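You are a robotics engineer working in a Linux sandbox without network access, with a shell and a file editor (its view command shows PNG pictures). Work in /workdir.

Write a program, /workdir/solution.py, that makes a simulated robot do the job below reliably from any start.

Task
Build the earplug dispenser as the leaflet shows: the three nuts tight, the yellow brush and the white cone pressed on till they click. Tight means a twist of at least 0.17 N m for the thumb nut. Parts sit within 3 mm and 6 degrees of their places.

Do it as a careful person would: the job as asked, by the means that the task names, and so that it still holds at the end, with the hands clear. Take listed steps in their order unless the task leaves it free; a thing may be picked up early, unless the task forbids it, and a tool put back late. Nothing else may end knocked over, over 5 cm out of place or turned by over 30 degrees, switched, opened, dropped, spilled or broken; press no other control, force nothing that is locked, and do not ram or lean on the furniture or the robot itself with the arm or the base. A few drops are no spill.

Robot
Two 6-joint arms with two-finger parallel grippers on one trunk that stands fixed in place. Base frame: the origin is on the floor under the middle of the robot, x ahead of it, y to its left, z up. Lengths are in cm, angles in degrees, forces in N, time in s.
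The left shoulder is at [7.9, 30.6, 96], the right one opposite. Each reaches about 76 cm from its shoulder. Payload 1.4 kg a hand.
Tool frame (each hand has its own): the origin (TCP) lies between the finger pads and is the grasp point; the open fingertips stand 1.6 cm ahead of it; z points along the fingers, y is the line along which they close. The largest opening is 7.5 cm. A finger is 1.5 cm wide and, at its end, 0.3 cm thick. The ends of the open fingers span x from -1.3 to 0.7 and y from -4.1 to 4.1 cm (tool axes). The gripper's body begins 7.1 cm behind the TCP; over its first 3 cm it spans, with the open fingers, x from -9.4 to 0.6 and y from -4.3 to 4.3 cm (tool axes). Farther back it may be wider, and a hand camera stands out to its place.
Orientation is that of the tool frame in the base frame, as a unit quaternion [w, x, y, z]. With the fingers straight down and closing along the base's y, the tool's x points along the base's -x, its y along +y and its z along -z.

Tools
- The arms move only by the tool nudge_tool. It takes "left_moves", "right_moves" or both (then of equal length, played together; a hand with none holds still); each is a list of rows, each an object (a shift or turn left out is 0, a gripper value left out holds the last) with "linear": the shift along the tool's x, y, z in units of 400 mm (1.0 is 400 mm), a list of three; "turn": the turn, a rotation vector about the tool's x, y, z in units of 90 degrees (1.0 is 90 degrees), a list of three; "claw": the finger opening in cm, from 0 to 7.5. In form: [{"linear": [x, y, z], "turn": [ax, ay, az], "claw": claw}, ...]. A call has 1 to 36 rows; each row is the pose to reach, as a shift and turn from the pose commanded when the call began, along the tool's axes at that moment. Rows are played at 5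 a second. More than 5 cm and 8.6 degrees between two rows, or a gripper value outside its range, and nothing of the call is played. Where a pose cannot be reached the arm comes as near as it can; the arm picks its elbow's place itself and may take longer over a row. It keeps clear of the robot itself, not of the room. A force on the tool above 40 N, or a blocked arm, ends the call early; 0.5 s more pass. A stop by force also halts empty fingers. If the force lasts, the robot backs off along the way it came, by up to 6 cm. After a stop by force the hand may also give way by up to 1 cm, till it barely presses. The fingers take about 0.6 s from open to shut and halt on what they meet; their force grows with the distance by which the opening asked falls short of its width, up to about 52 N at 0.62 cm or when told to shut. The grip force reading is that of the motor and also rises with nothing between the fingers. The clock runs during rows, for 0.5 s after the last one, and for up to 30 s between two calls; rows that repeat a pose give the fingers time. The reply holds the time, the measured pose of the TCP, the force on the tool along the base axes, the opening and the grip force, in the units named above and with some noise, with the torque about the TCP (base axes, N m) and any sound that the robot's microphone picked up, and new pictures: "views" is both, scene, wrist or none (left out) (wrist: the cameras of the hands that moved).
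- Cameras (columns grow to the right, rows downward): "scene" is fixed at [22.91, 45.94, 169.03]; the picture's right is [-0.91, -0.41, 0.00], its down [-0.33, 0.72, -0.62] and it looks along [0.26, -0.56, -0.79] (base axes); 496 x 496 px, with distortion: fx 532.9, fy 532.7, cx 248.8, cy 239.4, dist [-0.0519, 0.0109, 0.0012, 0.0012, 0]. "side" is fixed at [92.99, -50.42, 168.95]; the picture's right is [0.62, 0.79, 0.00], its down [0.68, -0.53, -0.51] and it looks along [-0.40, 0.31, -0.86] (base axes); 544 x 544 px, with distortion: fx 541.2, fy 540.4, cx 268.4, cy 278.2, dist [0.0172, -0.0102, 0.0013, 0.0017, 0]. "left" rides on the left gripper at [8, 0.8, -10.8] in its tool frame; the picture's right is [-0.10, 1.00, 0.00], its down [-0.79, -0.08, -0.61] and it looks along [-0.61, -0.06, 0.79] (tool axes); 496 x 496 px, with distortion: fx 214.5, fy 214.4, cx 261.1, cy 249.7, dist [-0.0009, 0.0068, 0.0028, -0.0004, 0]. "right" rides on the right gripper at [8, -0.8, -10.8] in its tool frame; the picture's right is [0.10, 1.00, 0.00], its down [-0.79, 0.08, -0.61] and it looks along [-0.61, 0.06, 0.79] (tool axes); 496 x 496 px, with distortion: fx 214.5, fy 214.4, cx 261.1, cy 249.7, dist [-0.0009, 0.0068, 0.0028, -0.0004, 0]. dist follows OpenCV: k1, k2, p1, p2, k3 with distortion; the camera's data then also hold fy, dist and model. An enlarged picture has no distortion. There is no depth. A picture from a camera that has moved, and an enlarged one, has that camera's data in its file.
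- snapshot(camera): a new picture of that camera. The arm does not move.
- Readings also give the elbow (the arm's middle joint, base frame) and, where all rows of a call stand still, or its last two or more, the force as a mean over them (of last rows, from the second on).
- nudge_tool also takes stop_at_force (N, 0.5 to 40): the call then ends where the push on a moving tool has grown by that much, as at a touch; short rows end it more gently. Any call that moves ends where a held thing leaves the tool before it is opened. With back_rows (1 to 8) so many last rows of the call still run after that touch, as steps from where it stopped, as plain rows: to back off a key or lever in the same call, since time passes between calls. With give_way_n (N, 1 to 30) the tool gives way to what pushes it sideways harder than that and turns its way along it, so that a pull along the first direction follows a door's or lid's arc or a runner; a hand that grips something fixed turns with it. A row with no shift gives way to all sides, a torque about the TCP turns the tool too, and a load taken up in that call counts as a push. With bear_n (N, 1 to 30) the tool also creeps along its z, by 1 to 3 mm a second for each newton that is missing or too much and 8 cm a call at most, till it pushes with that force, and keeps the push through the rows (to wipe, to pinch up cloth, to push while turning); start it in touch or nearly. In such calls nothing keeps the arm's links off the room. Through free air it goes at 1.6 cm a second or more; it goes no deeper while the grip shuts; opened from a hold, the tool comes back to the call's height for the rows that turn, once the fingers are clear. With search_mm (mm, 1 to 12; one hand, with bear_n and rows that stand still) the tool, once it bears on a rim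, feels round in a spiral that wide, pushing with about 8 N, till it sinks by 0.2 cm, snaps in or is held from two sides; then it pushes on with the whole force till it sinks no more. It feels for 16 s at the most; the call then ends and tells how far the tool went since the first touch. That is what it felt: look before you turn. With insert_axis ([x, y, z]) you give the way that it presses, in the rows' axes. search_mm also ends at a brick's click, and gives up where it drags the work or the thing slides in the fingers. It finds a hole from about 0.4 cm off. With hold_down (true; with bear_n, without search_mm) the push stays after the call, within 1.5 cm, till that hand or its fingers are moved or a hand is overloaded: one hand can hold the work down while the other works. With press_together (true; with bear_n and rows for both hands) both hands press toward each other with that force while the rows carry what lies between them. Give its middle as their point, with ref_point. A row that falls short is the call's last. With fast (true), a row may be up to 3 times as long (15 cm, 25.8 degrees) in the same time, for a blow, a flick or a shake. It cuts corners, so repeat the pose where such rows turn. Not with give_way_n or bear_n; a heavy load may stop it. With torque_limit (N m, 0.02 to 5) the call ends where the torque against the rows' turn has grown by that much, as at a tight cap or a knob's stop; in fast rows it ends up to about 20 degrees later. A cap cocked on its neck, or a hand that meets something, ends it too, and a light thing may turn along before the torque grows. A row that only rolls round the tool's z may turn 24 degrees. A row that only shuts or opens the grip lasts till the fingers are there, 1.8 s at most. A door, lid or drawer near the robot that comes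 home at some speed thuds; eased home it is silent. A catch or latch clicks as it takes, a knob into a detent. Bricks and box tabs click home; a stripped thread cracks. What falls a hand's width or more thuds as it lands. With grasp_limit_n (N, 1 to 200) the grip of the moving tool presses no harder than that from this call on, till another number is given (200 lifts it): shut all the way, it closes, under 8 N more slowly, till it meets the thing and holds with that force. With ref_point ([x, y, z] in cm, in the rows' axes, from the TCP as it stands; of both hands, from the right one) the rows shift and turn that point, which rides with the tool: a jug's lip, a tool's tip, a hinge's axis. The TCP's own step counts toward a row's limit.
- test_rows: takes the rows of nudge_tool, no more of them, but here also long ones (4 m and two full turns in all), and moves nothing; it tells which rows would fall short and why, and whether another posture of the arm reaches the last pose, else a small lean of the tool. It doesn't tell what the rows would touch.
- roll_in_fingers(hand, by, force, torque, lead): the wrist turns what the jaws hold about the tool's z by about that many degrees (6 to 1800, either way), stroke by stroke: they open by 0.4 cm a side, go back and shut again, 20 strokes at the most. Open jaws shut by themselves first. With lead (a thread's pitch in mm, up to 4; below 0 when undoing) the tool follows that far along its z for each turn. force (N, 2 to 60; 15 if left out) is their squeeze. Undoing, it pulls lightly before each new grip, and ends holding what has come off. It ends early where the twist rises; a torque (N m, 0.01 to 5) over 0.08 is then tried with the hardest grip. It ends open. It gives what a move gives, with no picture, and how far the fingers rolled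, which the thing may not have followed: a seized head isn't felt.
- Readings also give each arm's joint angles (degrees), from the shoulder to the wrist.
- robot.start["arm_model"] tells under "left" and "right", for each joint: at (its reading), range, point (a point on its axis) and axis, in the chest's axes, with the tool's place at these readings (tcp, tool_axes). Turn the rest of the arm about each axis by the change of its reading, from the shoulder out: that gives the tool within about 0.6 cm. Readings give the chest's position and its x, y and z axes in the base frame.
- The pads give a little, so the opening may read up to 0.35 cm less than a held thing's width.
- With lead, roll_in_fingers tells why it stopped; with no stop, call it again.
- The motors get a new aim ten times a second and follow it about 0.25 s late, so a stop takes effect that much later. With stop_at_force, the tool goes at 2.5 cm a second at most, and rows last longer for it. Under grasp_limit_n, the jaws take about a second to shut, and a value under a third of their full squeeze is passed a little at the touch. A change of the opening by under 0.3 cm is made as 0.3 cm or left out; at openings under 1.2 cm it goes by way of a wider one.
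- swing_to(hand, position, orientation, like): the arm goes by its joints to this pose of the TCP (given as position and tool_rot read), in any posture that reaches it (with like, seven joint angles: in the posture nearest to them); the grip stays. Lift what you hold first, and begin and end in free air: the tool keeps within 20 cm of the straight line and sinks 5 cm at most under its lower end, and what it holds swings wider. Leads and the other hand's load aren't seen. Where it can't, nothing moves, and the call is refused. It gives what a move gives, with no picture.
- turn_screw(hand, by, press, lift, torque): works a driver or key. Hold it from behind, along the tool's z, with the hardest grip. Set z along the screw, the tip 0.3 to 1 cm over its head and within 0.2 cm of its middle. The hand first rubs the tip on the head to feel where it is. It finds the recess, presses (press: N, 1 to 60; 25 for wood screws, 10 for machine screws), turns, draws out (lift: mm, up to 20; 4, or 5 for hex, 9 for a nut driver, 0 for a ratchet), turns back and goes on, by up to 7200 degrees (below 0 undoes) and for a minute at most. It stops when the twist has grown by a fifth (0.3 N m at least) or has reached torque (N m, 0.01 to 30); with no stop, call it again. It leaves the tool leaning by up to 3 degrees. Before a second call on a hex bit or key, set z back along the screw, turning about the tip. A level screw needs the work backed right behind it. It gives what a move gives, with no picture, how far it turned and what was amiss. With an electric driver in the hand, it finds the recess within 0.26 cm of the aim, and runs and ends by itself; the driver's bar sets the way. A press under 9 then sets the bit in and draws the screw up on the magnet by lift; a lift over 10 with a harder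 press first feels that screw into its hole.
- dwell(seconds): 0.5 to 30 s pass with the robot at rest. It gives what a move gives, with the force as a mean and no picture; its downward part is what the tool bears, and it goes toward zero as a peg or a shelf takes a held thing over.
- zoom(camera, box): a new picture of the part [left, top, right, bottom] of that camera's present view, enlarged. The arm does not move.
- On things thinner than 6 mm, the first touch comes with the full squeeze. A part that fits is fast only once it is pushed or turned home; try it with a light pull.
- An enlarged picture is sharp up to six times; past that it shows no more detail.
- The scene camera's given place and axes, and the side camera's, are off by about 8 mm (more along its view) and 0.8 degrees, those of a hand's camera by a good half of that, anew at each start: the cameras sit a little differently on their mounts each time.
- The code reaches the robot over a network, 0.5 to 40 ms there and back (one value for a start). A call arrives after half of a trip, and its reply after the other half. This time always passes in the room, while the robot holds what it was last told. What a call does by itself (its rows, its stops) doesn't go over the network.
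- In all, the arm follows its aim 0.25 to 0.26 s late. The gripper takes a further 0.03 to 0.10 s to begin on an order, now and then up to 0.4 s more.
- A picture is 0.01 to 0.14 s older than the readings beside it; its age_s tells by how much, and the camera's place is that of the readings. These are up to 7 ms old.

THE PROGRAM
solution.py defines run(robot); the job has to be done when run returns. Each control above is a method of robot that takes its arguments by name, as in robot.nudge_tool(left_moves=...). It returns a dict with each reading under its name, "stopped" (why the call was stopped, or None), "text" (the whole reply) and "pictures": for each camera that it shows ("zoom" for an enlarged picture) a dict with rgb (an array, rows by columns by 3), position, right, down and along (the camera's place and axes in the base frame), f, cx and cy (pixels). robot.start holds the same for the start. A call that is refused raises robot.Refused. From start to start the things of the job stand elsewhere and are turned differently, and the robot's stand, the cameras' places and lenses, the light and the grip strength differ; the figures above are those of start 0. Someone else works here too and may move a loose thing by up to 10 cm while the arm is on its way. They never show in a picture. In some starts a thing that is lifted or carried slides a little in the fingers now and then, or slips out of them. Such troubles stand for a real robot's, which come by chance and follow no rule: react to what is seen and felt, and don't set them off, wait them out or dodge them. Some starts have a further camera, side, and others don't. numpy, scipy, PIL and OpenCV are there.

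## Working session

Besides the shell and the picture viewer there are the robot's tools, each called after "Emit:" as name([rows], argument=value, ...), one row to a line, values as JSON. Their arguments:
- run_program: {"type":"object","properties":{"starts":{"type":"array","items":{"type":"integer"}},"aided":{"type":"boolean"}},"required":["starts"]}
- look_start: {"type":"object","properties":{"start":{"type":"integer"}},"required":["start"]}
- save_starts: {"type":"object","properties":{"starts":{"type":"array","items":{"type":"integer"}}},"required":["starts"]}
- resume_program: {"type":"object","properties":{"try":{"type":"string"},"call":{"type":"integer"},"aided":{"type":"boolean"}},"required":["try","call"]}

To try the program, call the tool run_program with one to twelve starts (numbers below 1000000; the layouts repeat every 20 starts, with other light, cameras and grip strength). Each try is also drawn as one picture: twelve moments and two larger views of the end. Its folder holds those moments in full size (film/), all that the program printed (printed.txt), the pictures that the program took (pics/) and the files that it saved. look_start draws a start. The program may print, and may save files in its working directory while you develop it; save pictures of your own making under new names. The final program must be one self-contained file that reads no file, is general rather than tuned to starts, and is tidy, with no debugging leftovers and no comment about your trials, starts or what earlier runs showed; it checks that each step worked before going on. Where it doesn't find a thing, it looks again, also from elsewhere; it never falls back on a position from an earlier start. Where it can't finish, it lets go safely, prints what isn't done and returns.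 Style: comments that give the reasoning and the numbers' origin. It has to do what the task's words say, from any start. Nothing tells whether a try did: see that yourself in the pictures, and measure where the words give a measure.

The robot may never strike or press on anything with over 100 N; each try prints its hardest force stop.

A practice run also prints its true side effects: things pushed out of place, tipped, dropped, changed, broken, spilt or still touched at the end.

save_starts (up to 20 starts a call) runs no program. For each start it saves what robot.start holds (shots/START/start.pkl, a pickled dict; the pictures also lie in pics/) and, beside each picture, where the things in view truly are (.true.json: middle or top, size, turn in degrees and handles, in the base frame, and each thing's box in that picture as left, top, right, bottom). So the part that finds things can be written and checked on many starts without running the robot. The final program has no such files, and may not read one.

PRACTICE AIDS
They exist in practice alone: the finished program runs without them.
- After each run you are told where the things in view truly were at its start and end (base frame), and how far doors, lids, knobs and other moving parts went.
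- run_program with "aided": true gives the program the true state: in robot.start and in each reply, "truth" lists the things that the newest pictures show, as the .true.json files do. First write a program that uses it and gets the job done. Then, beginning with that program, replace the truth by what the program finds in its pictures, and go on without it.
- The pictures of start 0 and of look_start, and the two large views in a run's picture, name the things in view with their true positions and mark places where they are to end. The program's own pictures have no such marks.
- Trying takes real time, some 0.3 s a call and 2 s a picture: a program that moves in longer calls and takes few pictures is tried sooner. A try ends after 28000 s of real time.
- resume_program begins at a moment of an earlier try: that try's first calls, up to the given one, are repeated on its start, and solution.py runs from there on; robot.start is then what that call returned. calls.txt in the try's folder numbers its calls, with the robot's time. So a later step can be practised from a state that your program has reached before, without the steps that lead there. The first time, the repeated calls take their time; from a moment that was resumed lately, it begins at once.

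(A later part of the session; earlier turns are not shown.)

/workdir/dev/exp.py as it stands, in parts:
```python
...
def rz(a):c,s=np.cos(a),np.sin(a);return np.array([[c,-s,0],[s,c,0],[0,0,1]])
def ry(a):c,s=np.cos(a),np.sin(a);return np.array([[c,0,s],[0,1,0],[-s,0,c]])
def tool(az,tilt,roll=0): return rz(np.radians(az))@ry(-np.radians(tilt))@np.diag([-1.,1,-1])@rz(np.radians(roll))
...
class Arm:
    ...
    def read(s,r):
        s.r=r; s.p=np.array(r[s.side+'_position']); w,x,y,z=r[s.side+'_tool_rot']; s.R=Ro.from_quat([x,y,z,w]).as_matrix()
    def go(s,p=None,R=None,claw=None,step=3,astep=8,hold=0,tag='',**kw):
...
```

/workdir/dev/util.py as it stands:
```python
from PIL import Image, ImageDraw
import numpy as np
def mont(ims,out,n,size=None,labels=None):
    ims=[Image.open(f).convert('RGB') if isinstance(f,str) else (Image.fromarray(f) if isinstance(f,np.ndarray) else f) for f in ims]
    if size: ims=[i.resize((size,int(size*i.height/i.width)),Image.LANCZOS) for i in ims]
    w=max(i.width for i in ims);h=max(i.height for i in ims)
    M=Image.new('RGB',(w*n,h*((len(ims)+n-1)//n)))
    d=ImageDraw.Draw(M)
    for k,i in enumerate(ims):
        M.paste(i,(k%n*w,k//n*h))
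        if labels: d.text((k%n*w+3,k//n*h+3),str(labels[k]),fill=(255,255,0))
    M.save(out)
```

```bash
cd /workdir; cat >> dev/exp.py <<'EOF'
def rx(a):c,s=np.cos(a),np.sin(a);return np.array([[1,0,0],[0,c,-s],[0,s,c]])
YS={'left':30.,'right':-30.}
def fk(q,side,jac=False):
    q=np.radians(q); p=np.array([6,YS[side],96.]); R=rz(q[0]); P=[p];A=[R[:,2]]
    for off,rot,ax,a in zip([(2,0,0),(0,0,26.4),(24.5,0,6),(7.4,0,0),(0,0,0)],[ry,ry,ry,rz,rx],[1,1,1,2,0],q[1:]):
        p=p+R@off; R=R@rot(a); P.append(p);A.append(R[:,ax])
    p=p+R@(16.63,0,-4.4); R=R@np.array([[0,0,1.],[0,1,0],[-1,0,0]])
    if jac:
        A=np.array(A); return np.vstack([np.cross(A,p-np.array(P)).T,A.T])
    return p,R
def ik(p,R,side):
    w=np.array(p)-R[:,2]*16.63-R[:,0]*4.4-np.array([6,YS[side],96])
    q1=np.arctan2(w[1],w[0]); r=np.hypot(w[0],w[1])
    M=rz(-q1)@R; z=M[:,2]
    q5=np.arcsin(z[1]); ph=np.arctan2(-z[2],z[0])
    N=rz(-q5)@ry(-ph)@M; q6=np.arctan2(N[2,1],N[1,1])
    u=r-2-7.4*np.cos(ph); v=w[2]+7.4*np.sin(ph)
    L1,L2=26.4,np.hypot(24.5,6); D=np.hypot(u,v)
    a=np.arctan2(v,u)+np.arccos((L1**2+D**2-L2**2)/(2*L1*D))
    b=np.arctan2(v,u)-np.arccos((L2**2+D**2-L1**2)/(2*L2*D))
    q2=np.pi/2-a; q3=np.arctan2(6,24.5)-b-q2; q4=ph-q2-q3
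    return np.degrees([q1,q2,q3,q4,q5,q6])
def joints(r,side):
    from scipy.optimize import least_squares
    a=np.array(r[side+'_joint angles'])[[0,1,3,4,5,6]]-[0,0,90,0,90,0]
    a=a*([1,1,1,1,-1,1] if side=='right' else [-1,1,1,1,1,-1])
    w,x,y,z=r[side+'_tool_rot']; R0=Ro.from_quat([x,y,z,w])
    def f(q):
        p,R=fk(q,side); e=np.array([6,YS[side],96.])+rz(np.radians(q[0]))@(np.array([2,0,0])+ry(np.radians(q[1]))@(0,0,26.4))
        return np.r_[(q-a)/.035,(p-r[side+'_position'])/.012,(Ro.from_matrix(R)*R0.inv()).as_rotvec(degrees=True)/.05,(e-r[side+'_elbow'])/.02]
    s=least_squares(f,a); joints.res=s.fun
    return s.x
def goq(A,qs,claw=None,tag='',**kw):
    rows=[]
    for q in qs:
        p,R=fk(q,A.side)
        rows.append(dict(linear=list(A.cR.T@(p-A.cp)/40),turn=list(Ro.from_matrix(A.cR.T@R).as_rotvec(degrees=True)/90)))
        if claw is not None: rows[-1]['claw']=claw
    r=A.robot.nudge_tool(**{A.side+'_moves':rows},**kw)
    A.cp,A.cR=p,R; A.read(r); LOG.append((tag,A.side,A.cp.copy(),A.cR.copy(),r)); return r
EOF
python3 - <<'EOF'
import sys; sys.path.insert(0,'/workdir/dev')
from exp import *
D=[];T=[];res=[]
for s in(0,20):
  LOG,out,st=pickle.load(open(f'/workdir/runs/005_start{s}/log.pkl','rb'))
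  for l in LOG[:13]+LOG[-6:]:
    r=l[4];side=l[1];q=joints(r,side);qc=ik(l[2],l[3],side);res.append(joints.res)
    J=fk(q,side,True); tau=J.T@np.r_[np.array(r[side+'_mean force'])/100,r[side+'_wrist_torque']]
    D.append(qc-q);T.append(tau)
    if s==0: print(l[0],qc-q,tau)
D=np.radians(D);T=np.array(T)
for j in range(6):
    c=np.polyfit(D[:,j],T[:,j],1); print(j,c,np.std(T[:,j]-np.polyval(c,D[:,j])))
print(np.mean(res,0),np.std(res,0))
EOF
cat dev/exp.py > solution.py; cat >> solution.py <<'EOF'
def run(robot):
    import sys; sys.stdout=open('log.txt','w')
    t=time.time()
    A=Arm(robot,'right')
    A.go((58,-15,95),tool(15,45),hold=2)
    q=ik(A.cp,A.cR,'right')
    for sg in (1,-1):
        q=q+sg*5; goq(A,[q-sg*4,q-sg*3,q-sg*2,q-sg*1,q],tag='pre')
        goq(A,[q]*5,tag='wait')
        for k in range(14):
            q=q+sg*.06; goq(A,[q],tag='ramp%d'%sg)
        for k in range(5):
            q=q+sg*.3; goq(A,[q],tag='ramp3%d'%sg)
    # pulses from the middle of the deadband
    for sg in (1,-1):
      for amp in np.arange(.8,2.01,.1):
        q=joints(A.r,'right'); d=sg*amp*np.array([.5,1.8,1.8,1.7,1.1,.8])
        goq(A,[q+d*.4,q+d,q+d*.4,q],tag='pulse%.1f'%(sg*amp),fast=True)
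    pickle.dump((LOG,robot.start),open('log.pkl','wb'))
    sys.stdout=sys.__stdout__
    print('real',time.time()-t)
EOF
```

```text
R0 [ 0.43  0.92 -1.2  -1.06 -0.48 -0.57] [-0.09  0.47  1.35  0.99 -0.03  0.04]
R1 [ 0.76  1.53  0.61 -1.52 -0.12 -0.58] [-0.21 -0.5  -0.18  0.16 -0.04  0.05]
R2 [ 0.5   1.91 -1.92 -0.84  0.07 -0.26] [-0.18  0.6   1.63  1.28 -0.06  0.01]
R3 [ 0.46  1.47 -0.72 -1.81  0.59 -0.59] [-0.16  0.13  1.06  0.88 -0.07  0.05]
R4 [-0.31  1.69 -1.27 -0.82 -0.23  0.35] [ 0.17  0.61  1.59  1.25  0.05 -0.01]
R5 [ 0.41  0.1   0.8  -1.09 -1.23  0.94] [ 0.25 -0.67 -1.14 -0.69  0.22  0.06]
R6 [-0.23  1.76 -1.73  1.9   0.83 -0.86] [0.49 0.12 1.17 0.81 0.32 0.14]
R7 [ 0.2  -2.    1.28 -2.12 -0.92  0.78] [ 0.02  0.35 -0.72 -0.24  0.05 -0.06]
R8 [-0.23  1.9  -2.01  1.63  0.2  -0.36] [ 0.06  0.75  1.79  1.24  0.01 -0.02]
R9 [-0.52 -1.74  0.37  1.24  0.92  0.85] [-0.05 -0.45 -1.66 -1.28 -0.13  0.13]
R10 [ 0.56 -1.76  0.76 -0.99 -0.99 -0.87] [ 0.13 -0.6  -1.58 -1.13  0.12 -0.13]
R11 [ 0.19  2.09 -2.17  1.59  0.89  0.86] [ 0.04  1.06  1.92  1.68 -0.07 -0.05]
R12 [-0.1   1.6  -1.38  1.43  0.6   0.63] [-0.09  1.04  1.82  1.42 -0.06 -0.02]
L0 [-0.24  0.66 -0.62 -0.46 -0.31 -0.98] [0.03 0.62 1.39 0.97 0.06 0.06]
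L1 [-0.35  1.23 -0.51 -1.96  0.52 -0.49] [0.27 0.92 1.92 1.59 0.04 0.05]
L2 [-0.48  0.64  0.88 -1.86  0.22  0.73] [ 0.21 -0.73 -0.74 -0.38  0.02 -0.02]
L3 [ 0.06  1.84 -1.68 -1.25  0.59  0.77] [-0.02  0.23  1.41  1.06 -0.04 -0.05]
L4 [-0.    0.11  1.09 -1.88  0.58  0.77] [ 0.02 -0.22 -0.54 -0.21 -0.03 -0.02]
L5 [-0.11  1.91 -1.69  1.35 -0.62  0.29] [ 0.08  0.61  1.61  1.28  0.08 -0.02]
0 [-17.71   0.04] 0.17263776880689774
1 [11.57  0.07] 0.5091767342135544
2 [-56.22   0.2 ] 0.5278076464604768
3 [11.58  0.66] 0.8517844625496462
4 [-2.18  0.02] 0.10152039601039053
5 [-1.67  0.01] 0.06221187414290047
[-0.01  0.11  0.   -0.05 -0.07 -0.03 -0.16  0.04  0.08  0.03 -0.07 -0.03  0.23  0.02  0.16] [0.78 0.69 0.56 0.44 0.57 0.45 0.47 0.4  0.51 0.6  0.83 0.84 1.53 1.63 1.3 ]
```

Emit:
run_program(starts=[0], aided=true)

```text
start 0: the program ran to its end; ended at 73 s after 69 calls; force stops 0; side effects: none; picture: runs/006_start0/film.png
truly, at the start (base frame, cm): catch cup middle [46.5, 3.0, 76.4], turned -90.0 degrees; long sleeve middle [39.1, 12.1, 74.8], turned 90.0 degrees; long sleeve middle [41.6, 15.3, 77.3], turned -70.0 degrees; long sleeve middle [75.1, 17.4, 76.2], turned 20.0 degrees; axle plate middle [62.6, 7.0, 77.1], turned -90.0 degrees; glide ring middle [54.0, 20.5, 76.2], turned -90.0 degrees; dosing wheel middle [65.0, 20.0, 77.5], turned -90.0 degrees; short sleeve middle [40.7, -34.5, 75.5], turned -83.0 degrees; short sleeve middle [44.1, -27.0, 76.6], turned 16.0 degrees; short sleeve middle [50.5, -35.5, 76.6], turned -90.0 degrees; collar plate middle [62.6, -30.5, 76.0], turned -90.0 degrees; hopper tube middle [66.0, -52.2, 78.7], turned -2.0 degrees; hopper lid middle [55.0, -44.5, 76.6], turned -90.0 degrees; sign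 card middle [45.0, -6.5, 77.2], turned -90.0 degrees; thumb nut middle [40.5, -15.0, 75.0], turned 94.0 degrees; thumb nut middle [48.0, -18.2, 75.9], turned -78.0 degrees
truly, at the end (base frame, cm): catch cup middle [46.5, 3.0, 76.4], turned -90.0 degrees; long sleeve middle [39.1, 12.1, 74.8], turned 90.0 degrees; long sleeve middle [41.6, 15.3, 77.3], turned -70.0 degrees; long sleeve middle [75.1, 17.4, 76.2], turned 20.0 degrees; axle plate middle [62.6, 7.0, 77.1], turned -90.0 degrees; glide ring middle [54.0, 20.5, 76.2], turned -90.0 degrees; dosing wheel middle [65.0, 20.0, 77.5], turned -90.0 degrees; short sleeve middle [40.7, -34.5, 75.5], turned -83.0 degrees; short sleeve middle [44.1, -27.0, 76.6], turned 16.0 degrees; short sleeve middle [50.5, -35.5, 76.6], turned -90.0 degrees; collar plate middle [62.6, -30.5, 76.0], turned -90.0 degrees; hopper tube middle [66.0, -52.2, 78.7], turned -2.0 degrees; hopper lid middle [55.0, -44.5, 76.6], turned -90.0 degrees; sign card middle [45.0, -6.5, 77.2], turned -90.0 degrees; thumb nut middle [40.5, -15.0, 75.0], turned 94.0 degrees; thumb nut middle [48.0, -18.2, 75.9], turned -78.0 degrees
real 55.132474184036255
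```

```bash
cd /workdir; python3 - <<'EOF'
import sys,glob; sys.path.insert(0,'/workdir/dev')
from exp import *
LOG,st=pickle.load(open(sorted(glob.glob('/workdir/runs/*/log.pkl'))[-1],'rb'))
q0=0
for l in LOG:
    r=l[4];side=l[1];q=joints(r,side);qc=ik(l[2],l[3],side)
    print(l[0],r['clock'],qc-q,q-q0);q0=q
EOF
```

```text
 3.1 [ 0.53  1.14 -1.7  -1.2  -0.61 -1.06] [15.77 29.09 -6.32 24.   -0.31  1.97]
pre 4.7 [0.57 1.28 1.06 1.3  0.88 0.92] [4.96 4.86 2.24 2.51 3.51 3.02]
wait 6.2 [0.55 1.22 1.06 1.19 0.79 0.84] [0.01 0.06 0.   0.11 0.09 0.08]
ramp1 6.9 [0.58 1.27 0.72 1.24 0.85 0.78] [0.04 0.01 0.39 0.01 0.   0.12]
ramp1 7.7 [0.58 1.31 0.71 1.23 0.79 0.74] [0.05 0.02 0.07 0.08 0.12 0.1 ]
ramp1 8.4 [0.65 1.31 0.75 1.09 0.76 0.8 ] [-0.01  0.07  0.02  0.19  0.08 -0.  ]
ramp1 9.1 [0.66 1.35 0.81 1.14 0.83 0.88] [ 0.05  0.02  0.01  0.02 -0.   -0.02]
ramp1 9.8 [0.58 1.39 0.46 1.2  0.77 0.81] [ 0.14  0.02  0.41 -0.01  0.12  0.13]
ramp1 10.6 [0.59 1.41 0.54 1.25 0.73 0.89] [ 0.04  0.04 -0.02  0.01  0.1  -0.02]
ramp1 11.3 [0.61 1.47 0.61 1.31 0.79 0.87] [ 0.05 -0.   -0.01  0.01 -0.01  0.08]
ramp1 12.0 [0.64 1.48 0.65 1.37 0.67 0.9 ] [ 0.03  0.05  0.02 -0.01  0.19  0.02]
ramp1 12.8 [0.57 1.54 0.68 1.42 0.61 0.88] [0.13 0.01 0.03 0.02 0.12 0.08]
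ramp1 13.5 [0.59 1.6  0.4  1.51 0.67 0.92] [ 0.04 -0.    0.34 -0.03 -0.    0.02]
ramp1 14.2 [0.64 1.6  0.44 1.55 0.72 0.59] [0.01 0.05 0.01 0.02 0.01 0.4 ]
ramp1 14.9 [0.62 1.64 0.48 1.6  0.81 0.56] [ 0.08  0.02  0.02  0.01 -0.03  0.08]
ramp1 15.9 [0.59 1.32 0.55 0.99 0.74 0.58] [ 0.09  0.38 -0.01  0.67  0.14  0.05]
ramp1 16.6 [0.49 1.38 0.51 1.04 0.79 0.66] [ 0.17 -0.    0.1   0.01  0.   -0.02]
ramp31 17.3 [0.43 1.68 0.44 1.35 1.02 0.74] [ 0.36  0.    0.38 -0.01  0.08  0.22]
ramp31 18.2 [0.39 1.77 0.61 1.56 1.11 0.75] [0.34 0.21 0.13 0.1  0.21 0.3 ]
ramp31 18.9 [0.36 1.76 0.66 1.56 1.22 0.55] [0.33 0.31 0.25 0.3  0.19 0.5 ]
ramp31 19.6 [0.42 1.75 0.55 1.58 1.13 0.76] [0.24 0.32 0.41 0.28 0.38 0.09]
ramp31 20.4 [0.56 1.62 0.41 1.82 0.82 0.76] [0.16 0.42 0.44 0.06 0.61 0.3 ]
pre 21.9 [-0.56 -1.81 -1.37 -1.29 -0.88 -1.08] [-3.88 -1.56 -3.22 -1.9  -3.29 -3.16]
wait 23.4 [-0.52 -1.77 -1.19 -1.17 -0.87 -0.8 ] [-0.04 -0.04 -0.18 -0.12 -0.02 -0.28]
ramp-1 24.1 [-0.58 -1.84 -1.04 -1.21 -0.95 -0.8 ] [-0.    0.01 -0.21 -0.02  0.02 -0.06]
ramp-1 24.9 [-0.58 -1.89 -1.   -1.28 -0.91 -0.87] [-0.06 -0.01 -0.1   0.01 -0.1   0.01]
ramp-1 25.6 [-0.42 -1.93 -0.98 -0.97 -1.03 -0.83] [-0.21 -0.02 -0.08 -0.37  0.06 -0.1 ]
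ramp-1 26.3 [-0.48 -1.96 -1.   -1.01 -0.81 -0.79] [-0.   -0.03 -0.04 -0.02 -0.28 -0.1 ]
ramp-1 27.1 [-0.52 -2.02 -1.04 -1.03 -0.56 -0.81] [-0.01 -0.   -0.02 -0.04 -0.31 -0.04]
ramp-1 27.8 [-0.53 -2.07 -1.09 -1.08 -0.74 -0.77] [-0.06 -0.01 -0.01 -0.01  0.12 -0.11]
ramp-1 28.5 [-0.51 -1.93 -1.16 -0.94 -0.79 -0.77] [-0.08 -0.21  0.01 -0.21 -0.01 -0.06]
ramp-1 29.2 [-0.54 -1.95 -1.18 -1.04 -0.85 -0.82] [-0.03 -0.04 -0.05  0.04 -0.01 -0.01]
ramp-1 30.0 [-0.51 -1.9  -1.23 -0.93 -0.84 -0.89] [-0.1  -0.11 -0.   -0.16 -0.06  0.01]
ramp-1 30.7 [-0.57 -1.91 -1.29 -0.96 -0.89 -0.94] [-0.   -0.05 -0.   -0.03 -0.01 -0.01]
ramp-1 31.4 [-0.53 -1.8  -1.34 -0.93 -0.73 -0.91] [-0.09 -0.17 -0.01 -0.09 -0.22 -0.09]
ramp-1 32.1 [-0.57 -1.81 -1.38 -0.96 -0.69 -0.84] [-0.02 -0.05 -0.03 -0.03 -0.1  -0.13]
ramp-1 32.9 [-0.56 -1.86 -1.42 -0.99 -0.76 -0.82] [-0.07 -0.01 -0.02 -0.03  0.01 -0.09]
ramp-1 33.6 [-0.54 -1.79 -1.47 -1.05 -0.85 -0.86] [-0.08 -0.13 -0.01 -0.    0.02 -0.02]
ramp3-1 34.4 [-0.36 -2.08 -1.13 -1.32 -1.1  -0.68] [-0.48 -0.01 -0.65 -0.02 -0.04 -0.48]
ramp3-1 35.4 [-0.6  -2.08 -1.19 -1.47 -0.9  -0.8 ] [-0.06 -0.3  -0.24 -0.15 -0.5  -0.18]
ramp3-1 36.2 [-0.52 -1.77 -1.51 -1.12 -0.92 -0.88] [-0.38 -0.6   0.02 -0.65 -0.29 -0.22]
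ramp3-1 36.9 [-0.56 -2.05 -1.3  -1.4  -0.9  -0.67] [-0.26 -0.03 -0.51 -0.02 -0.31 -0.51]
ramp3-1 37.7 [-0.43 -1.82 -1.53 -1.31 -1.02 -0.79] [-0.43 -0.53 -0.07 -0.38 -0.18 -0.18]
pulse0.8 39.0 [-0.11 -0.14 -0.05  0.03 -0.09 -0.07] [ 0.11  0.14  0.05 -0.03  0.09  0.07]
pulse0.9 40.4 [-0.01 -0.   -0.49  0.02 -0.02 -0.01] [ 0.01  0.    0.49 -0.02  0.02  0.01]
pulse1.0 41.7 [-0.01 -0.03 -0.11 -0.18 -0.05  0.  ] [ 0.01  0.03  0.11  0.18  0.05 -0.  ]
pulse1.1 43.1 [-0.06 -0.01 -0.26 -0.07 -0.04 -0.04] [0.06 0.01 0.26 0.07 0.04 0.04]
pulse1.2 44.5 [-0.05 -0.04 -1.17 -0.26  0.02  0.05] [ 0.05  0.04  1.17  0.26 -0.02 -0.05]
pulse1.3 45.8 [ 0.13 -0.19 -0.93 -0.34 -0.14 -0.  ] [-0.13  0.19  0.93  0.34  0.14  0.  ]
pulse1.4 47.1 [-0.05 -0.14 -1.16 -0.48 -0.25 -0.02] [0.05 0.14 1.16 0.48 0.25 0.02]
pulse1.5 48.5 [-0.11 -0.3  -1.65 -0.31 -0.12 -0.11] [0.11 0.3  1.65 0.31 0.12 0.11]
pulse1.6 49.8 [ 0.01 -0.6  -1.01 -0.59 -0.2  -0.17] [-0.01  0.6   1.01  0.59  0.2   0.17]
pulse1.7 51.1 [-0.16 -0.81 -1.69 -0.8  -0.1  -0.22] [0.16 0.81 1.69 0.8  0.1  0.22]
pulse1.8 52.5 [ 0.04 -0.93 -1.79 -0.9  -0.3  -0.31] [-0.04  0.93  1.79  0.9   0.3   0.31]
pulse1.9 53.8 [ 0.09 -1.28 -1.95 -0.93 -0.39 -0.22] [-0.09  1.28  1.95  0.93  0.39  0.22]
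pulse2.0 55.1 [-0.04 -1.51 -1.44 -1.29 -0.4  -0.17] [0.04 1.51 1.44 1.29 0.4  0.17]
pulse-0.8 56.4 [ 0.02 -0.07  0.12  0.24 -0.08 -0.03] [-0.02  0.07 -0.12 -0.24  0.08  0.03]
pulse-0.9 57.8 [-0.02 -0.   -0.    0.1   0.07 -0.01] [ 0.02  0.    0.   -0.1  -0.07  0.01]
pulse-1.0 59.1 [-0.09 -0.01 -0.01  0.3  -0.05  0.04] [ 0.09  0.01  0.01 -0.3   0.05 -0.04]
pulse-1.1 60.4 [-0.02  0.02  0.11  0.19  0.07 -0.04] [ 0.02 -0.02 -0.11 -0.19 -0.07  0.04]
pulse-1.2 61.8 [-0.03 -0.01  0.42  0.31  0.06 -0.01] [ 0.03  0.01 -0.42 -0.31 -0.06  0.01]
pulse-1.3 63.1 [0.02 0.01 0.35 0.45 0.02 0.05] [-0.02 -0.01 -0.35 -0.45 -0.02 -0.05]
pulse-1.4 64.4 [0.06 0.04 1.   0.4  0.08 0.15] [-0.06 -0.04 -1.   -0.4  -0.08 -0.15]
pulse-1.5 65.8 [0.03 0.38 0.2  0.74 0.04 0.13] [-0.03 -0.38 -0.2  -0.74 -0.04 -0.13]
pulse-1.6 67.1 [0.03 0.36 0.3  1.   0.15 0.02] [-0.03 -0.36 -0.3  -1.   -0.15 -0.02]
pulse-1.7 68.4 [-0.08  0.74  0.67  0.78  0.32  0.07] [ 0.08 -0.74 -0.67 -0.78 -0.32 -0.07]
pulse-1.8 69.8 [0.03 0.81 0.49 0.86 0.41 0.22] [-0.03 -0.81 -0.49 -0.86 -0.41 -0.22]
pulse-1.9 71.2 [-0.01  0.82  0.67  1.27  0.47  0.18] [ 0.01 -0.82 -0.67 -1.27 -0.47 -0.18]
pulse-2.0 72.5 [-0.09  0.85  0.85  1.08  0.65  0.2 ] [ 0.09 -0.85 -0.85 -1.08 -0.65 -0.2 ]
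```

```bash
cd /workdir
python3 - <<'EOF'
import sys; sys.path.insert(0,'/workdir/dev')
from util import *
import pickle,cv2
Z={s:pickle.load(open(f'/workdir/runs/004_start{s}/zooms.pkl','rb')) for s in(0,20,40,60)}
def rect(p,c,z,h,n=600,g=1):
    a=np.linspace(h,-h,n); X,Y=np.meshgrid(c[0]+a,c[1]+a,indexing='ij')
    d=np.stack([X,Y,0*X+z],-1)-p['position']; w=d@p['along']
    im=cv2.remap(p['rgb'],(p['cx']+p['f']*(d@p['right'])/w).astype('f4'),(p['cy']+p['f']*(d@p['down'])/w).astype('f4'),cv2.INTER_CUBIC)
    im=(255*(im/255.)**.7).astype('u1'); o=im.copy()
    for k in range(int(np.ceil((c[0]-h)/g)*g),int(c[0]+h)+1,g):
        v=int((c[0]+h-k)/2/h*(n-1)); cv2.line(o,(0,v),(n,v),(0,0,255)); cv2.putText(im,str(k),(0,v),0,.35,(255,255,0))
    for k in range(int(np.ceil((c[1]-h)/g)*g),int(c[1]+h)+1,g):
        v=int((c[1]+h-k)/2/h*(n-1)); cv2.line(o,(v,0),(v,n),(0,0,255)); cv2.putText(im,str(k),(v,10),0,.35,(255,255,0))
    return cv2.addWeighted(im,.8,o,.2,0)
z=Z[60]
mont([rect(z['side','base'],(60,-11.5),75.7,12,g=2),rect(z['side','axle'],(62,7),75.5,8),rect(z['side','collar'],(62,-30.5),75.6,8),rect(z['side','full'],(58,-12),75.1,45,g=5)],'/tmp/a.png',2)
EOF
```

```text
(no output)
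```

View /tmp/a.png

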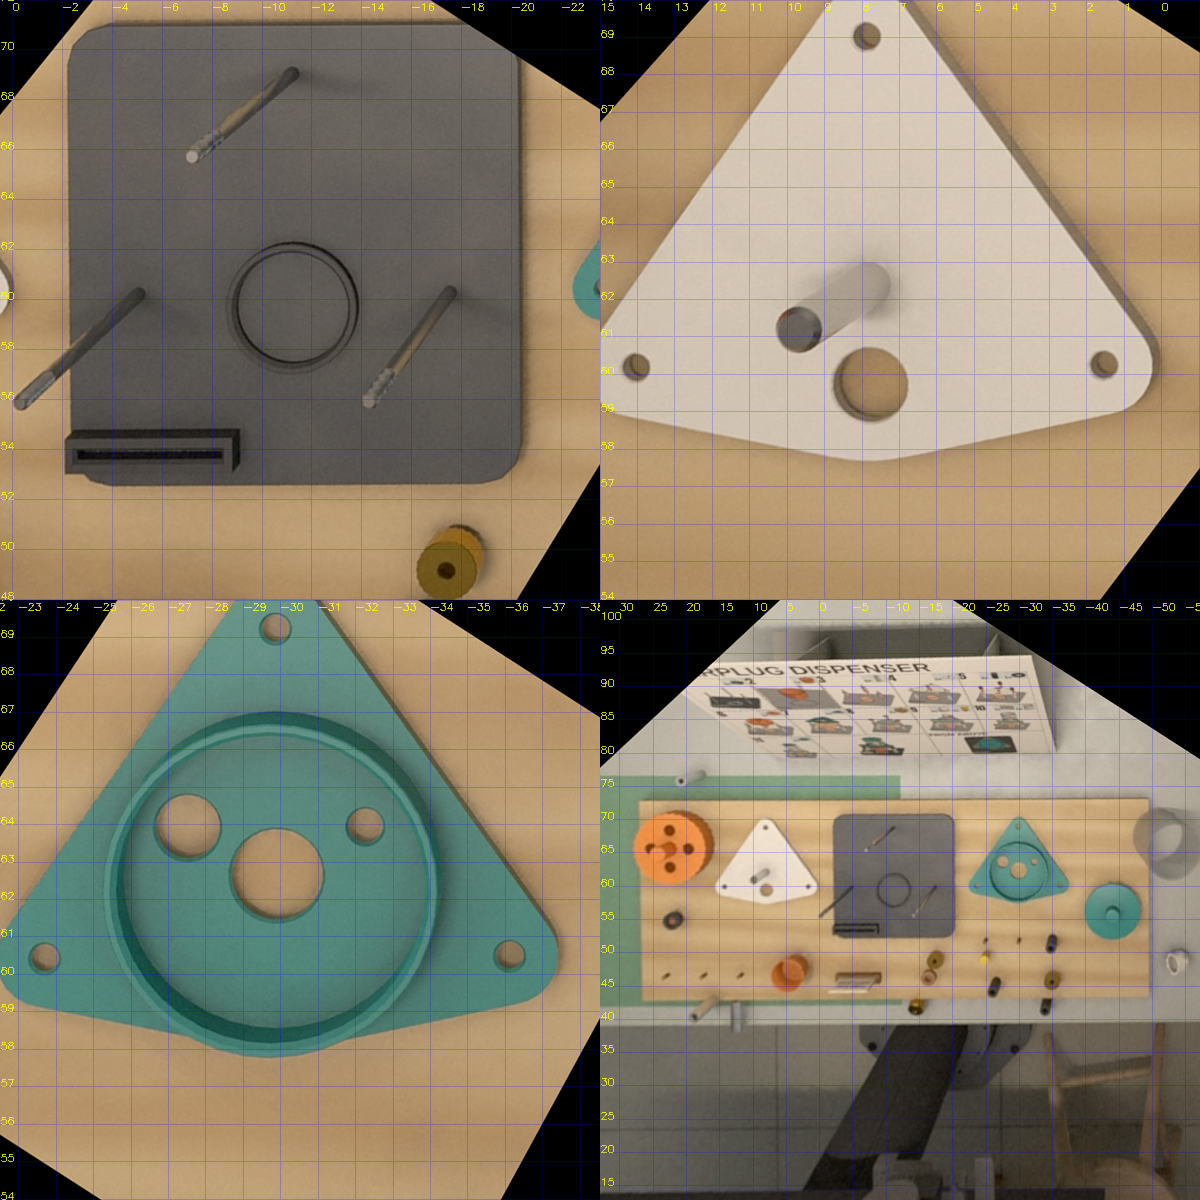

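```bash
cd /workdir; mkdir -p src; cat > src/a_geom.py <<'EOF'
import cv2
import numpy as np
from scipy.ndimage import maximum_filter
from scipy.spatial import ConvexHull
from scipy.spatial.transform import Rotation

cv2.setNumThreads(1)
norm = np.linalg.norm
UP = np.array([0.0, 0.0, 1.0])


# ---------------------------------------------------------------- poses (4 x 4, cm)

def rot(vector):
    """Rotation matrix of a rotation vector in degrees."""
    return cv2.Rodrigues(np.radians(np.asarray(vector, float)))[0]


def rotvec(R):
    """Rotation vector, in degrees, of a rotation matrix."""
    return Rotation.from_matrix(R).as_rotvec(degrees=True)


def pose(p=(0, 0, 0), R=None):
    T = np.eye(4)
    T[:3, 3] = p
    if R is not None:
        T[:3, :3] = R
    return T


def inv(T):
    return pose(-T[:3, :3].T @ T[:3, 3], T[:3, :3].T)


def apply(T, points):
    return np.asarray(points, float) @ T[:3, :3].T + T[:3, 3]


def moved(T, shift=(0, 0, 0), turn=(0, 0, 0)):
    """T shifted, and turned about its own origin, along the outer axes."""
    return pose(T[:3, 3] + shift, rot(turn) @ T[:3, :3])


def difference(A, B):
    """The shift and turn for which moved(B, ...) gives A."""
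    return np.r_[A[:3, 3] - B[:3, 3], rotvec(A[:3, :3] @ B[:3, :3].T)]


def unit(v):
    v = np.asarray(v, float)
    return v / np.maximum(norm(v, axis=-1, keepdims=True), 1e-12)


def angle(a, b):
    return np.degrees(np.arccos(np.clip(unit(a) @ unit(b), -1, 1)))


def swing(a, b):
    """The shortest rotation that takes direction a to direction b."""
    axis = np.cross(a, b)
    if norm(axis) < 1e-9:
        axis = np.cross(a, (0.6, 0.8, 0.0))
    return rot(unit(axis) * angle(a, b))


def heading(degrees):
    return np.array([np.cos(np.radians(degrees)), np.sin(np.radians(degrees)), 0.0])


# ---------------------------------------------------------------- solids
# A solid lists points along its edges: place, tangent and the outward normals of the two
# faces that meet there. Seen from an eye, an edge shows where exactly one of its faces is
# turned to the eye (an outline), or both are and they meet sharply (a crease).

CREASE_COS = np.cos(np.radians(38))


def showing_edges(table, eye):
    points, first, second = table[:, 0], table[:, 2], table[:, 3]
    sight = eye - points
    a, b = (sight * first).sum(1) > 0, (sight * second).sum(1) > 0
    return table[(a != b) | (a & b & ((first * second).sum(1) < CREASE_COS))]


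class Lathe:
    """A turned solid about an upright axis. Its profile of (radius, height) runs up the outside."""

    def __init__(self, profile, at=(0, 0), step=0.15):
        self.a = np.array(profile, float)
        self.b = np.roll(self.a, -1, 0)
        self.at, self.step = np.array([at[0], at[1], 0.0]), step
        run = unit(self.b - self.a)
        self.normals = np.c_[run[:, 1], -run[:, 0]]
        rings = []
        for (r, z), after, before in zip(self.a, self.normals, np.roll(self.normals, 1, 0)):
            if r > 0:
                t = np.linspace(0, 2 * np.pi, max(16, int(2 * np.pi * r / step)), endpoint=False)
                out = np.c_[np.cos(t), np.sin(t), 0 * t]
                rings.append(np.stack([self.at + out * r + UP * z, np.cross(UP, out),
                                       out * before[0] + UP * before[1], out * after[0] + UP * after[1]], 1))
        self.table = np.concatenate(rings)
        faces = (self.a[:, 0] > 0) | (self.b[:, 0] > 0)
        self.a, self.b, self.normals = self.a[faces], self.b[faces], self.normals[faces]

    def edges(self, eye):
        found = [showing_edges(self.table, eye)]
        x, y, height = eye - self.at
        for a, b, (nr, nz) in zip(self.a, self.b, self.normals):
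            if abs(nr) < 0.05 or norm(b - a) < self.step:
                continue
            # The flank's outline lies where its normal stands square to the line of sight.
            c = (nr * a[0] - nz * (height - a[1])) / (nr * max(np.hypot(x, y), 1e-6))
            if abs(c) < 1:
                count = int(norm(b - a) / self.step)
                rz = a + (b - a) * ((np.arange(count) + 0.5) / count)[:, None]
                for side in (-1, 1):
                    out = heading(np.degrees(np.arctan2(y, x) + side * np.arccos(c)))
                    rows = np.empty((count, 4, 3))
                    rows[:, 0] = self.at + rz[:, :1] * out + rz[:, 1:] * UP
                    rows[:, 1] = UP * nr - out * nz
                    rows[:, 2:] = out * nr + UP * nz
                    found.append(rows)
        return np.concatenate(found)

    def hides(self, points, eye):
        p, d = points - self.at, eye - points
        pp, pd, dd = [(u[:, :2] * v[:, :2]).sum(1)[:, None] for u, v in ((p, p), (p, d), (d, d))]
        z, dz = p[:, 2:], d[:, 2:] + 1e-12
        flat = np.abs(self.normals[:, 0]) < 1e-6
        a, b = self.a[flat], self.b[flat]
        t = (a[:, 1] - z) / dz
        rr = pp + 2 * t * pd + t * t * dd
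        hit = ((t > 0) & (t < 1) & ((rr - a[:, 0] ** 2) * (rr - b[:, 0] ** 2) < 0)).any(1)
        a, b = self.a[~flat], self.b[~flat]
        slope = (b[:, 0] - a[:, 0]) / (b[:, 1] - a[:, 1])
        r, dr = a[:, 0] + slope * (z - a[:, 1]), slope * dz
        qa, qb, qc = dd - dr * dr + 1e-12, pd - r * dr, pp - r * r
        square = qb * qb - qa * qc
        for side in (-1, 1):
            t = (side * np.sqrt(np.abs(square)) - qb) / qa
            level = z + t * dz
            hit |= ((square > 0) & (t > 0) & (t < 1) & ((level - a[:, 1]) * (level - b[:, 1]) < 0)).any(1)
        return hit

    def distance(self, points):
        """Distance from the surface, below zero inside."""
        p = points - self.at
        rz = np.c_[np.hypot(p[:, 0], p[:, 1]), p[:, 2]][:, None]
        run = self.b - self.a
        t = np.clip(((rz - self.a) * run).sum(2) / (run * run).sum(1), 0, 1)
        gap = norm(rz - self.a - t[..., None] * run, axis=2).min(1)
        s = (rz[..., 1] - self.a[:, 1]) / (run[:, 1] + 1e-12)
        crossings = ((s >= 0) & (s < 1) & (self.a[:, 0] + s * run[:, 0] > rz[..., 0])).sum(1)
        return np.where(crossings % 2, -gap, gap)


class Hull:
    """The convex hull of some corners, with upright through holes (x, y, radius)."""

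    def __init__(self, corners, holes=(), step=0.3):
        corners = np.asarray(corners, float)
        hull = ConvexHull(corners)
        self.planes = np.unique(hull.equations.round(6), axis=0)
        self.holes = holes
        rows = []
        for i, (face, neighbours) in enumerate(zip(hull.simplices, hull.neighbors)):
            for k, j in enumerate(neighbours):
                first, second = hull.equations[i, :3], hull.equations[j, :3]
                if j > i and first @ second < 0.9999:
                    a, b = corners[np.sort(np.delete(face, k))]
                    count = int(norm(b - a) / step) + 1
                    rows += [(a + (b - a) * (n + 0.5) / count, unit(b - a), first, second) for n in range(count)]
        for x, y, r in holes:
            for out in map(heading, np.arange(0, 360, 15 if r < 0.6 else 10)):
                for z, face in ((corners[:, 2].min(), -UP), (corners[:, 2].max(), UP)):
                    rows.append(((x, y, z) + out * r, (-out[1], out[0], 0), -out, face))
        self.table = np.array(rows)

    def edges(self, eye):
        return showing_edges(self.table, eye)

    def hides(self, points, eye):
        d = eye - points
        rate = d @ self.planes[:, :3].T + 1e-12
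        t = -(points @ self.planes[:, :3].T + self.planes[:, 3]) / rate
        enter = np.where(rate < 0, t, 0).max(1).clip(0, None)
        leave = np.where(rate > 0, t, 1).min(1).clip(None, 1)
        hit = enter < leave
        for x, y, r in self.holes:
            ends = [norm(points[:, :2] + s[:, None] * d[:, :2] - (x, y), axis=1) for s in (enter, leave)]
            hit &= np.maximum(*ends) > r
        return hit

    def distance(self, points):
        """A lower bound of the distance from the surface, below zero inside."""
        gap = (points @ self.planes[:, :3].T + self.planes[:, 3]).max(1)
        for x, y, r in self.holes:
            gap = np.maximum(gap, r - norm(points[:, :2] - (x, y), axis=1))
        return gap


def box(x, y, z, step=0.3):
    return Hull([(a, b, c) for a in x for b in y for c in z], step=step)


def slab(discs, z, holes=(), facets=16):
    """A plate whose outline is stretched round some discs (x, y, radius)."""
    outline = [(x, y, 0) + r * heading(a) for x, y, r in discs for a in np.arange(facets) * 360 / facets]
    return Hull([p + UP * level for p in outline for level in z], holes)


def pipe(inner, outer, z, at=(0, 0), step=0.15):
    return Lathe([(inner, z[0]), (outer, z[0]), (outer, z[1]), (inner, z[1])], at, step)


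class Shape:
    """Some solids in one frame."""

    def __init__(self, *solids, clear=False):
        self.solids, self.clear = solids, clear
        self.points = np.concatenate([s.table[:, 0] for s in solids])
        self.balls = []
        for s in solids:
            middle = (s.table[:, 0].min(0) + s.table[:, 0].max(0)) / 2
            self.balls.append((middle, norm(s.table[:, 0] - middle, axis=1).max() + 0.3))

    def edges(self, eye):
        return np.concatenate([s.edges(eye) for s in self.solids])

    def hides(self, points, eye):
        hidden = np.zeros(len(points), bool)
        sight = unit(points - eye)
        for solid, (middle, radius) in zip(self.solids, self.balls):
            to = middle - eye
            near = ~hidden & (to @ to - (sight @ to) ** 2 < radius ** 2)
            if near.any():
                hidden[near] = solid.hides(points[near], eye)
        return hidden

    def distance(self, points, cap=3.0):
        gap = np.full(len(points), cap)
        for solid, (middle, radius) in zip(self.solids, self.balls):
            near = norm(points - middle, axis=1) < radius + cap
            if near.any():
                gap[near] = np.minimum(gap[near], solid.distance(points[near]))
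        return gap


class Body:
    """A shape at a pose."""

    def __init__(self, name, shape, T):
        self.name, self.shape, self.T = name, shape, T

    def hides(self, points, eye):
        back = inv(self.T)
        return self.shape.hides(apply(back, points), apply(back, eye))

    def distance(self, points):
        return self.shape.distance(apply(inv(self.T), points))
EOF
cat > src/c_vision.py <<'EOF'


# ---------------------------------------------------------------- pictures and edge fitting

def camera_pose(picture):
    u, _, v = np.linalg.svd(np.c_[picture["right"], picture["down"], picture["along"]])
    return pose(picture["position"], u @ v)


class Camera:
    """Where a camera stands. All pictures taken from there share it."""

    def __init__(self, name, T):
        self.name, self.T = name, T


class View:
    """A picture, freed from distortion."""

    def __init__(self, picture, camera):
        self.camera = camera
        self.f, self.centre = picture["f"], np.array([picture["cx"], picture["cy"]]) - PIXEL_ORIGIN
        self.rgb = np.ascontiguousarray(picture["rgb"])
        if picture.get("dist") is not None:
            (cx, cy), f = self.centre, self.f
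            lens = np.array([[f, 0, cx], [0, picture["fy"], cy], [0, 0, 1]])
            maps = cv2.initUndistortRectifyMap(lens, np.array(picture["dist"], float), None,
                                               np.array([[f, 0, cx], [0, f, cy], [0, 0, 1]]),
                                               self.rgb.shape[1::-1], cv2.CV_32FC1)
            self.rgb = cv2.remap(self.rgb, *maps, cv2.INTER_CUBIC, borderMode=cv2.BORDER_REPLICATE)
        self.size = np.array(self.rgb.shape[1::-1])
        # The root evens out the contrast of edges between dark and between bright things.
        self.tone = cv2.GaussianBlur(16 * np.sqrt(self.rgb.astype(np.float32) + 12), (0, 0), 0.8)
        self.responses = {}

    def project(self, points):
        local = apply(inv(self.camera.T), points)
        depth = np.maximum(local[..., 2], 1e-3)
        return self.centre + self.f * local[..., :2] / depth[..., None], depth

    def inside(self, pixels, border=3):
        return ((pixels >= border) & (pixels < self.size - 1 - border)).all(-1)

    def ray(self, pixel):
        return self.camera.T[:3, :3] @ unit(np.r_[(pixel - self.centre) / self.f, 1])

    def response(self, shrink):
        """For eight directions, from 0 to 1: how clearly an edge runs across it at each pixel."""
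        if shrink not in self.responses:
            small = cv2.resize(self.tone, None, fx=1 / shrink, fy=1 / shrink, interpolation=cv2.INTER_AREA)
            gx, gy = cv2.Sobel(small, -1, 1, 0) / 8, cv2.Sobel(small, -1, 0, 1) / 8
            slope = np.array([norm(gx * np.float32(c) + gy * np.float32(s), axis=2)
                              for c, s, _ in map(heading, np.arange(8) * 22.5)])
            along = np.roll(slope, 4, 0)
            self.responses[shrink] = np.clip(slope - 1.5 * along - 0.4, 0, None) / (slope + 3)
        return self.responses[shrink]


def sample(image, pixels):
    pixels = pixels.astype(np.float32)
    return cv2.remap(image, pixels[..., 0], pixels[..., 1], cv2.INTER_LINEAR, borderMode=cv2.BORDER_REPLICATE)


def seen_edges(eye, body, others=()):
    """Points and tangents, in the body's own frame, of those edges that show from the eye."""
    local_eye = apply(inv(body.T), eye)
    rows = body.shape.edges(local_eye)
    lifted = rows[:, 0] + 0.02 * unit(rows[:, 2] + rows[:, 3])
    if not body.shape.clear:
        keep = ~body.shape.hides(lifted, local_eye)
        rows, lifted = rows[keep], lifted[keep]
    lifted = apply(body.T, lifted)
    lifted += 0.12 * unit(eye - lifted)
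    for other in others:
        if other is not body and not other.shape.clear and len(rows):
            keep = ~other.hides(lifted, eye)
            rows, lifted = rows[keep], lifted[keep]
    return rows[:, :2]


def drawn(view, T, edges):
    """The edges of a body at T in a view: points, pixels, normals in the picture, depths."""
    points = apply(T, edges[:, 0])
    pixels, depth = view.project(points)
    run = unit(view.project(points + 0.01 * edges[:, 1] @ T[:3, :3].T)[0] - pixels)
    keep = view.inside(pixels) & (depth > 1)
    return points[keep], pixels[keep], np.c_[-run[keep, 1], run[keep, 0]], depth[keep]


def edge_offsets(view, pixels, normals, reach):
    """How far along each normal the likeliest edge lies, and how clear it is (0: there is none)."""
    steps = np.arange(-int(reach) - 2, int(reach) + 3)
    line = pixels[:, None] + steps[:, None] * normals[:, None]
    side = 1.5 * np.c_[normals[:, 1], -normals[:, 0]][:, None]
    left, middle, right = [sample(view.tone, line + k * side) for k in (-1, 0, 1)]
    profile = (left + middle + right) / 3
    slope = norm(profile[:, 2:] - profile[:, :-2], axis=2) / 2
    along = norm(right - left, axis=2)[:, 2:-2] / 3
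    a, b, c = slope[:, :-2], slope[:, 1:-1], slope[:, 2:]
    clear = np.where((b >= a) & (b > c) & (b > 1.2) & (b > 1.5 * along), b / (b + 4), 0)
    offset = steps[2:-2] + 0.5 * (a - c) / np.minimum(a - 2 * b + c, -1e-6)
    best = (clear * np.exp(-(steps[2:-2] / reach) ** 2)).argmax(1)
    rows = np.arange(len(best))
    return np.where(clear[rows, best] > 0, offset[rows, best], 0), clear[rows, best]


def shift_scores(view, pixels, normals, reach, shrink):
    """How well edges match when shifted: a square map over +-reach pixels, in steps of shrink."""
    r = int(np.ceil(reach / shrink))
    maps = np.pad(view.response(shrink), ((0, 0), (r + 1, r + 1), (r + 1, r + 1)))
    bins = np.round(np.arctan2(normals[:, 1], normals[:, 0]) * 8 / np.pi).astype(int) % 8
    total = np.zeros((2 * r + 1, 2 * r + 1), np.float32)
    for k, (u, v) in zip(bins, np.round((pixels + 0.5) / shrink + 0.5).astype(int)):
        total += maps[k, v:v + 2 * r + 1, u:u + 2 * r + 1]
    return total / max(len(bins), 1)


def best_shift(view, pixels, normals, reach, shrink):
    scores = shift_scores(view, pixels, normals, reach, shrink)
    v, u = np.unravel_index(scores.argmax(), scores.shape)
    return (np.array([u, v]) - len(scores) // 2) * float(shrink), scores.max()


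def pixel_rates(view, points, pixels, normals, depth):
    """How many pixels an edge moves along its normal for each cm that its point moves."""
    inward = -(normals * (pixels - view.centre)).sum(1)
    return (np.c_[normals * view.f, inward] / depth[:, None]) @ view.camera.T[:3, :3].T


class Free:
    """Bodies or cameras that a fit may move as one, and how far (cm, degrees) they may be off."""

    def __init__(self, members, shift, turn, about=None):
        self.members = members if isinstance(members, list) else [members]
        self.start = self.T = self.members[0].T if about is None else about
        self.stiffness = np.diag(1 / np.r_[np.broadcast_to(shift, 3), np.broadcast_to(turn, 3)] ** 2)
        self.spread = None

    def move(self, step):
        new = moved(self.T, step[:3], step[3:])
        for member in self.members:
            member.T = new @ inv(self.T) @ member.T
        self.T = new


def fit(views, bodies, frees, others=(), reaches=(8, 5, 3, 2, 2)):
    """Move the frees till the bodies' edges lie on the pictures' edges (robust Gauss-Newton).

    Gives, for each body, the share of its edge points that found an edge, and their number."""
    everything = list(bodies) + [b for b in others if b not in bodies]
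    edges, tally = {}, {}
    for turn, reach in enumerate(reaches):
        if turn in (0, 2, len(reaches) - 1):
            edges = {(c, b): seen_edges(c.T[:3, 3], b, everything) for c in {v.camera for v in views} for b in bodies}
        jacobians, offsets, weights = [], [], []
        tally = {b: np.zeros(2) for b in bodies}
        for view in views:
            for body in bodies:
                points, pixels, normals, depth = drawn(view, body.T, edges[view.camera, body])
                if len(points) == 0:
                    continue
                offset, clear = edge_offsets(view, pixels, normals, reach)
                rates = pixel_rates(view, points, pixels, normals, depth)
                # An edge is known to about 0.4 px, a shape to about 0.1 mm.
                noise = np.hypot(0.4, 0.01 * view.f / depth)
                tally[body] += ((clear > 0) & (np.abs(offset) < 2.5 * noise)).sum(), len(points)
                J = np.zeros((len(points), 6 * len(frees)))
                for k, free in enumerate(frees):
                    sign = (body in free.members) - (view.camera in free.members)
                    if sign:
                        J[:, 6 * k:6 * k + 6] = sign * np.c_[rates, np.radians(np.cross(points - free.T[:3, 3], rates))]
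                jacobians.append(J)
                offsets.append(offset)
                weights.append(clear / noise ** 2)
        if not jacobians or not frees:
            break
        J, offset = np.concatenate(jacobians), np.concatenate(offsets)
        weight = np.concatenate(weights) / 4  # neighbouring points err alike: count one in four
        prior, pull = np.zeros((J.shape[1],) * 2), np.zeros(J.shape[1])
        for k, free in enumerate(frees):
            prior[6 * k:6 * k + 6, 6 * k:6 * k + 6] = free.stiffness
            pull[6 * k:6 * k + 6] = free.stiffness @ difference(free.start, free.T)
        step = np.zeros(J.shape[1])
        for width in (1.0, 0.5, 0.35, 0.35):
            w = weight / (1 + ((offset - J @ step) / max(width * reach, 1.0)) ** 2) ** 2
            H = J.T @ (J * w[:, None]) + prior
            step = np.linalg.solve(H, J.T @ (w * offset) + pull)
        spread = np.linalg.inv(H)
        for k, free in enumerate(frees):
            free.move(step[6 * k:6 * k + 6])
            free.spread = spread[6 * k:6 * k + 6, 6 * k:6 * k + 6]
    return {b: (found / max(count, 1), int(count)) for b, (found, count) in tally.items()}


PIXEL_ORIGIN = 0.5
EOF
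cat > dev/load.py <<'EOF'
import glob,sys,pickle,time
sys.path.insert(0,'/workdir/dev')
from util import *
for _f in sorted(glob.glob('/workdir/src/*.py')):
    exec(compile(open(_f).read(),_f,'exec'))
np.set_printoptions(precision=2,suppress=True,linewidth=200)
def bright(a,g=.7): return (255*(a/255.)**g).astype('uint8')
def overlay(view,bodies,others=(),up=1,crop=None):
    im=bright(view.rgb)
    if up!=1: im=cv2.resize(im,None,fx=up,fy=up,interpolation=cv2.INTER_CUBIC)
    for b in bodies:
        P,px,n,d=drawn(view,b.T,seen_edges(view.camera.T[:3,3],b,list(bodies)+list(others)))
        if not len(P): continue
        o,c=edge_offsets(view,px,n,2)
        for p,g in zip(px,(c>0)&(abs(o)<1.2)):
            u,v=np.round((p+.5)*up-.5).astype(int); im[v,u]=(0,255,0) if g else (255,0,0)
    return im
EOF
python3 - <<'EOF'
import sys; sys.path.insert(0,'/workdir/dev')
from load import *
Z={s:pickle.load(open(f'/workdir/runs/004_start{s}/zooms.pkl','rb')) for s in(0,20,40,60)}
LOG,out,st=pickle.load(open('/workdir/runs/005_start0/log.pkl','rb'))
mont([bright(Z[40]['scene',n]['rgb']) for n in('wheel','cup')]+[bright(out['R',7,'scene']['rgb'],.5)]+[bright(LOG[i][4]['pictures']['right']['rgb'],.6) for i in(1,3,4)],'/tmp/a.png',3)
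EOF
```

```text
(no output)
```

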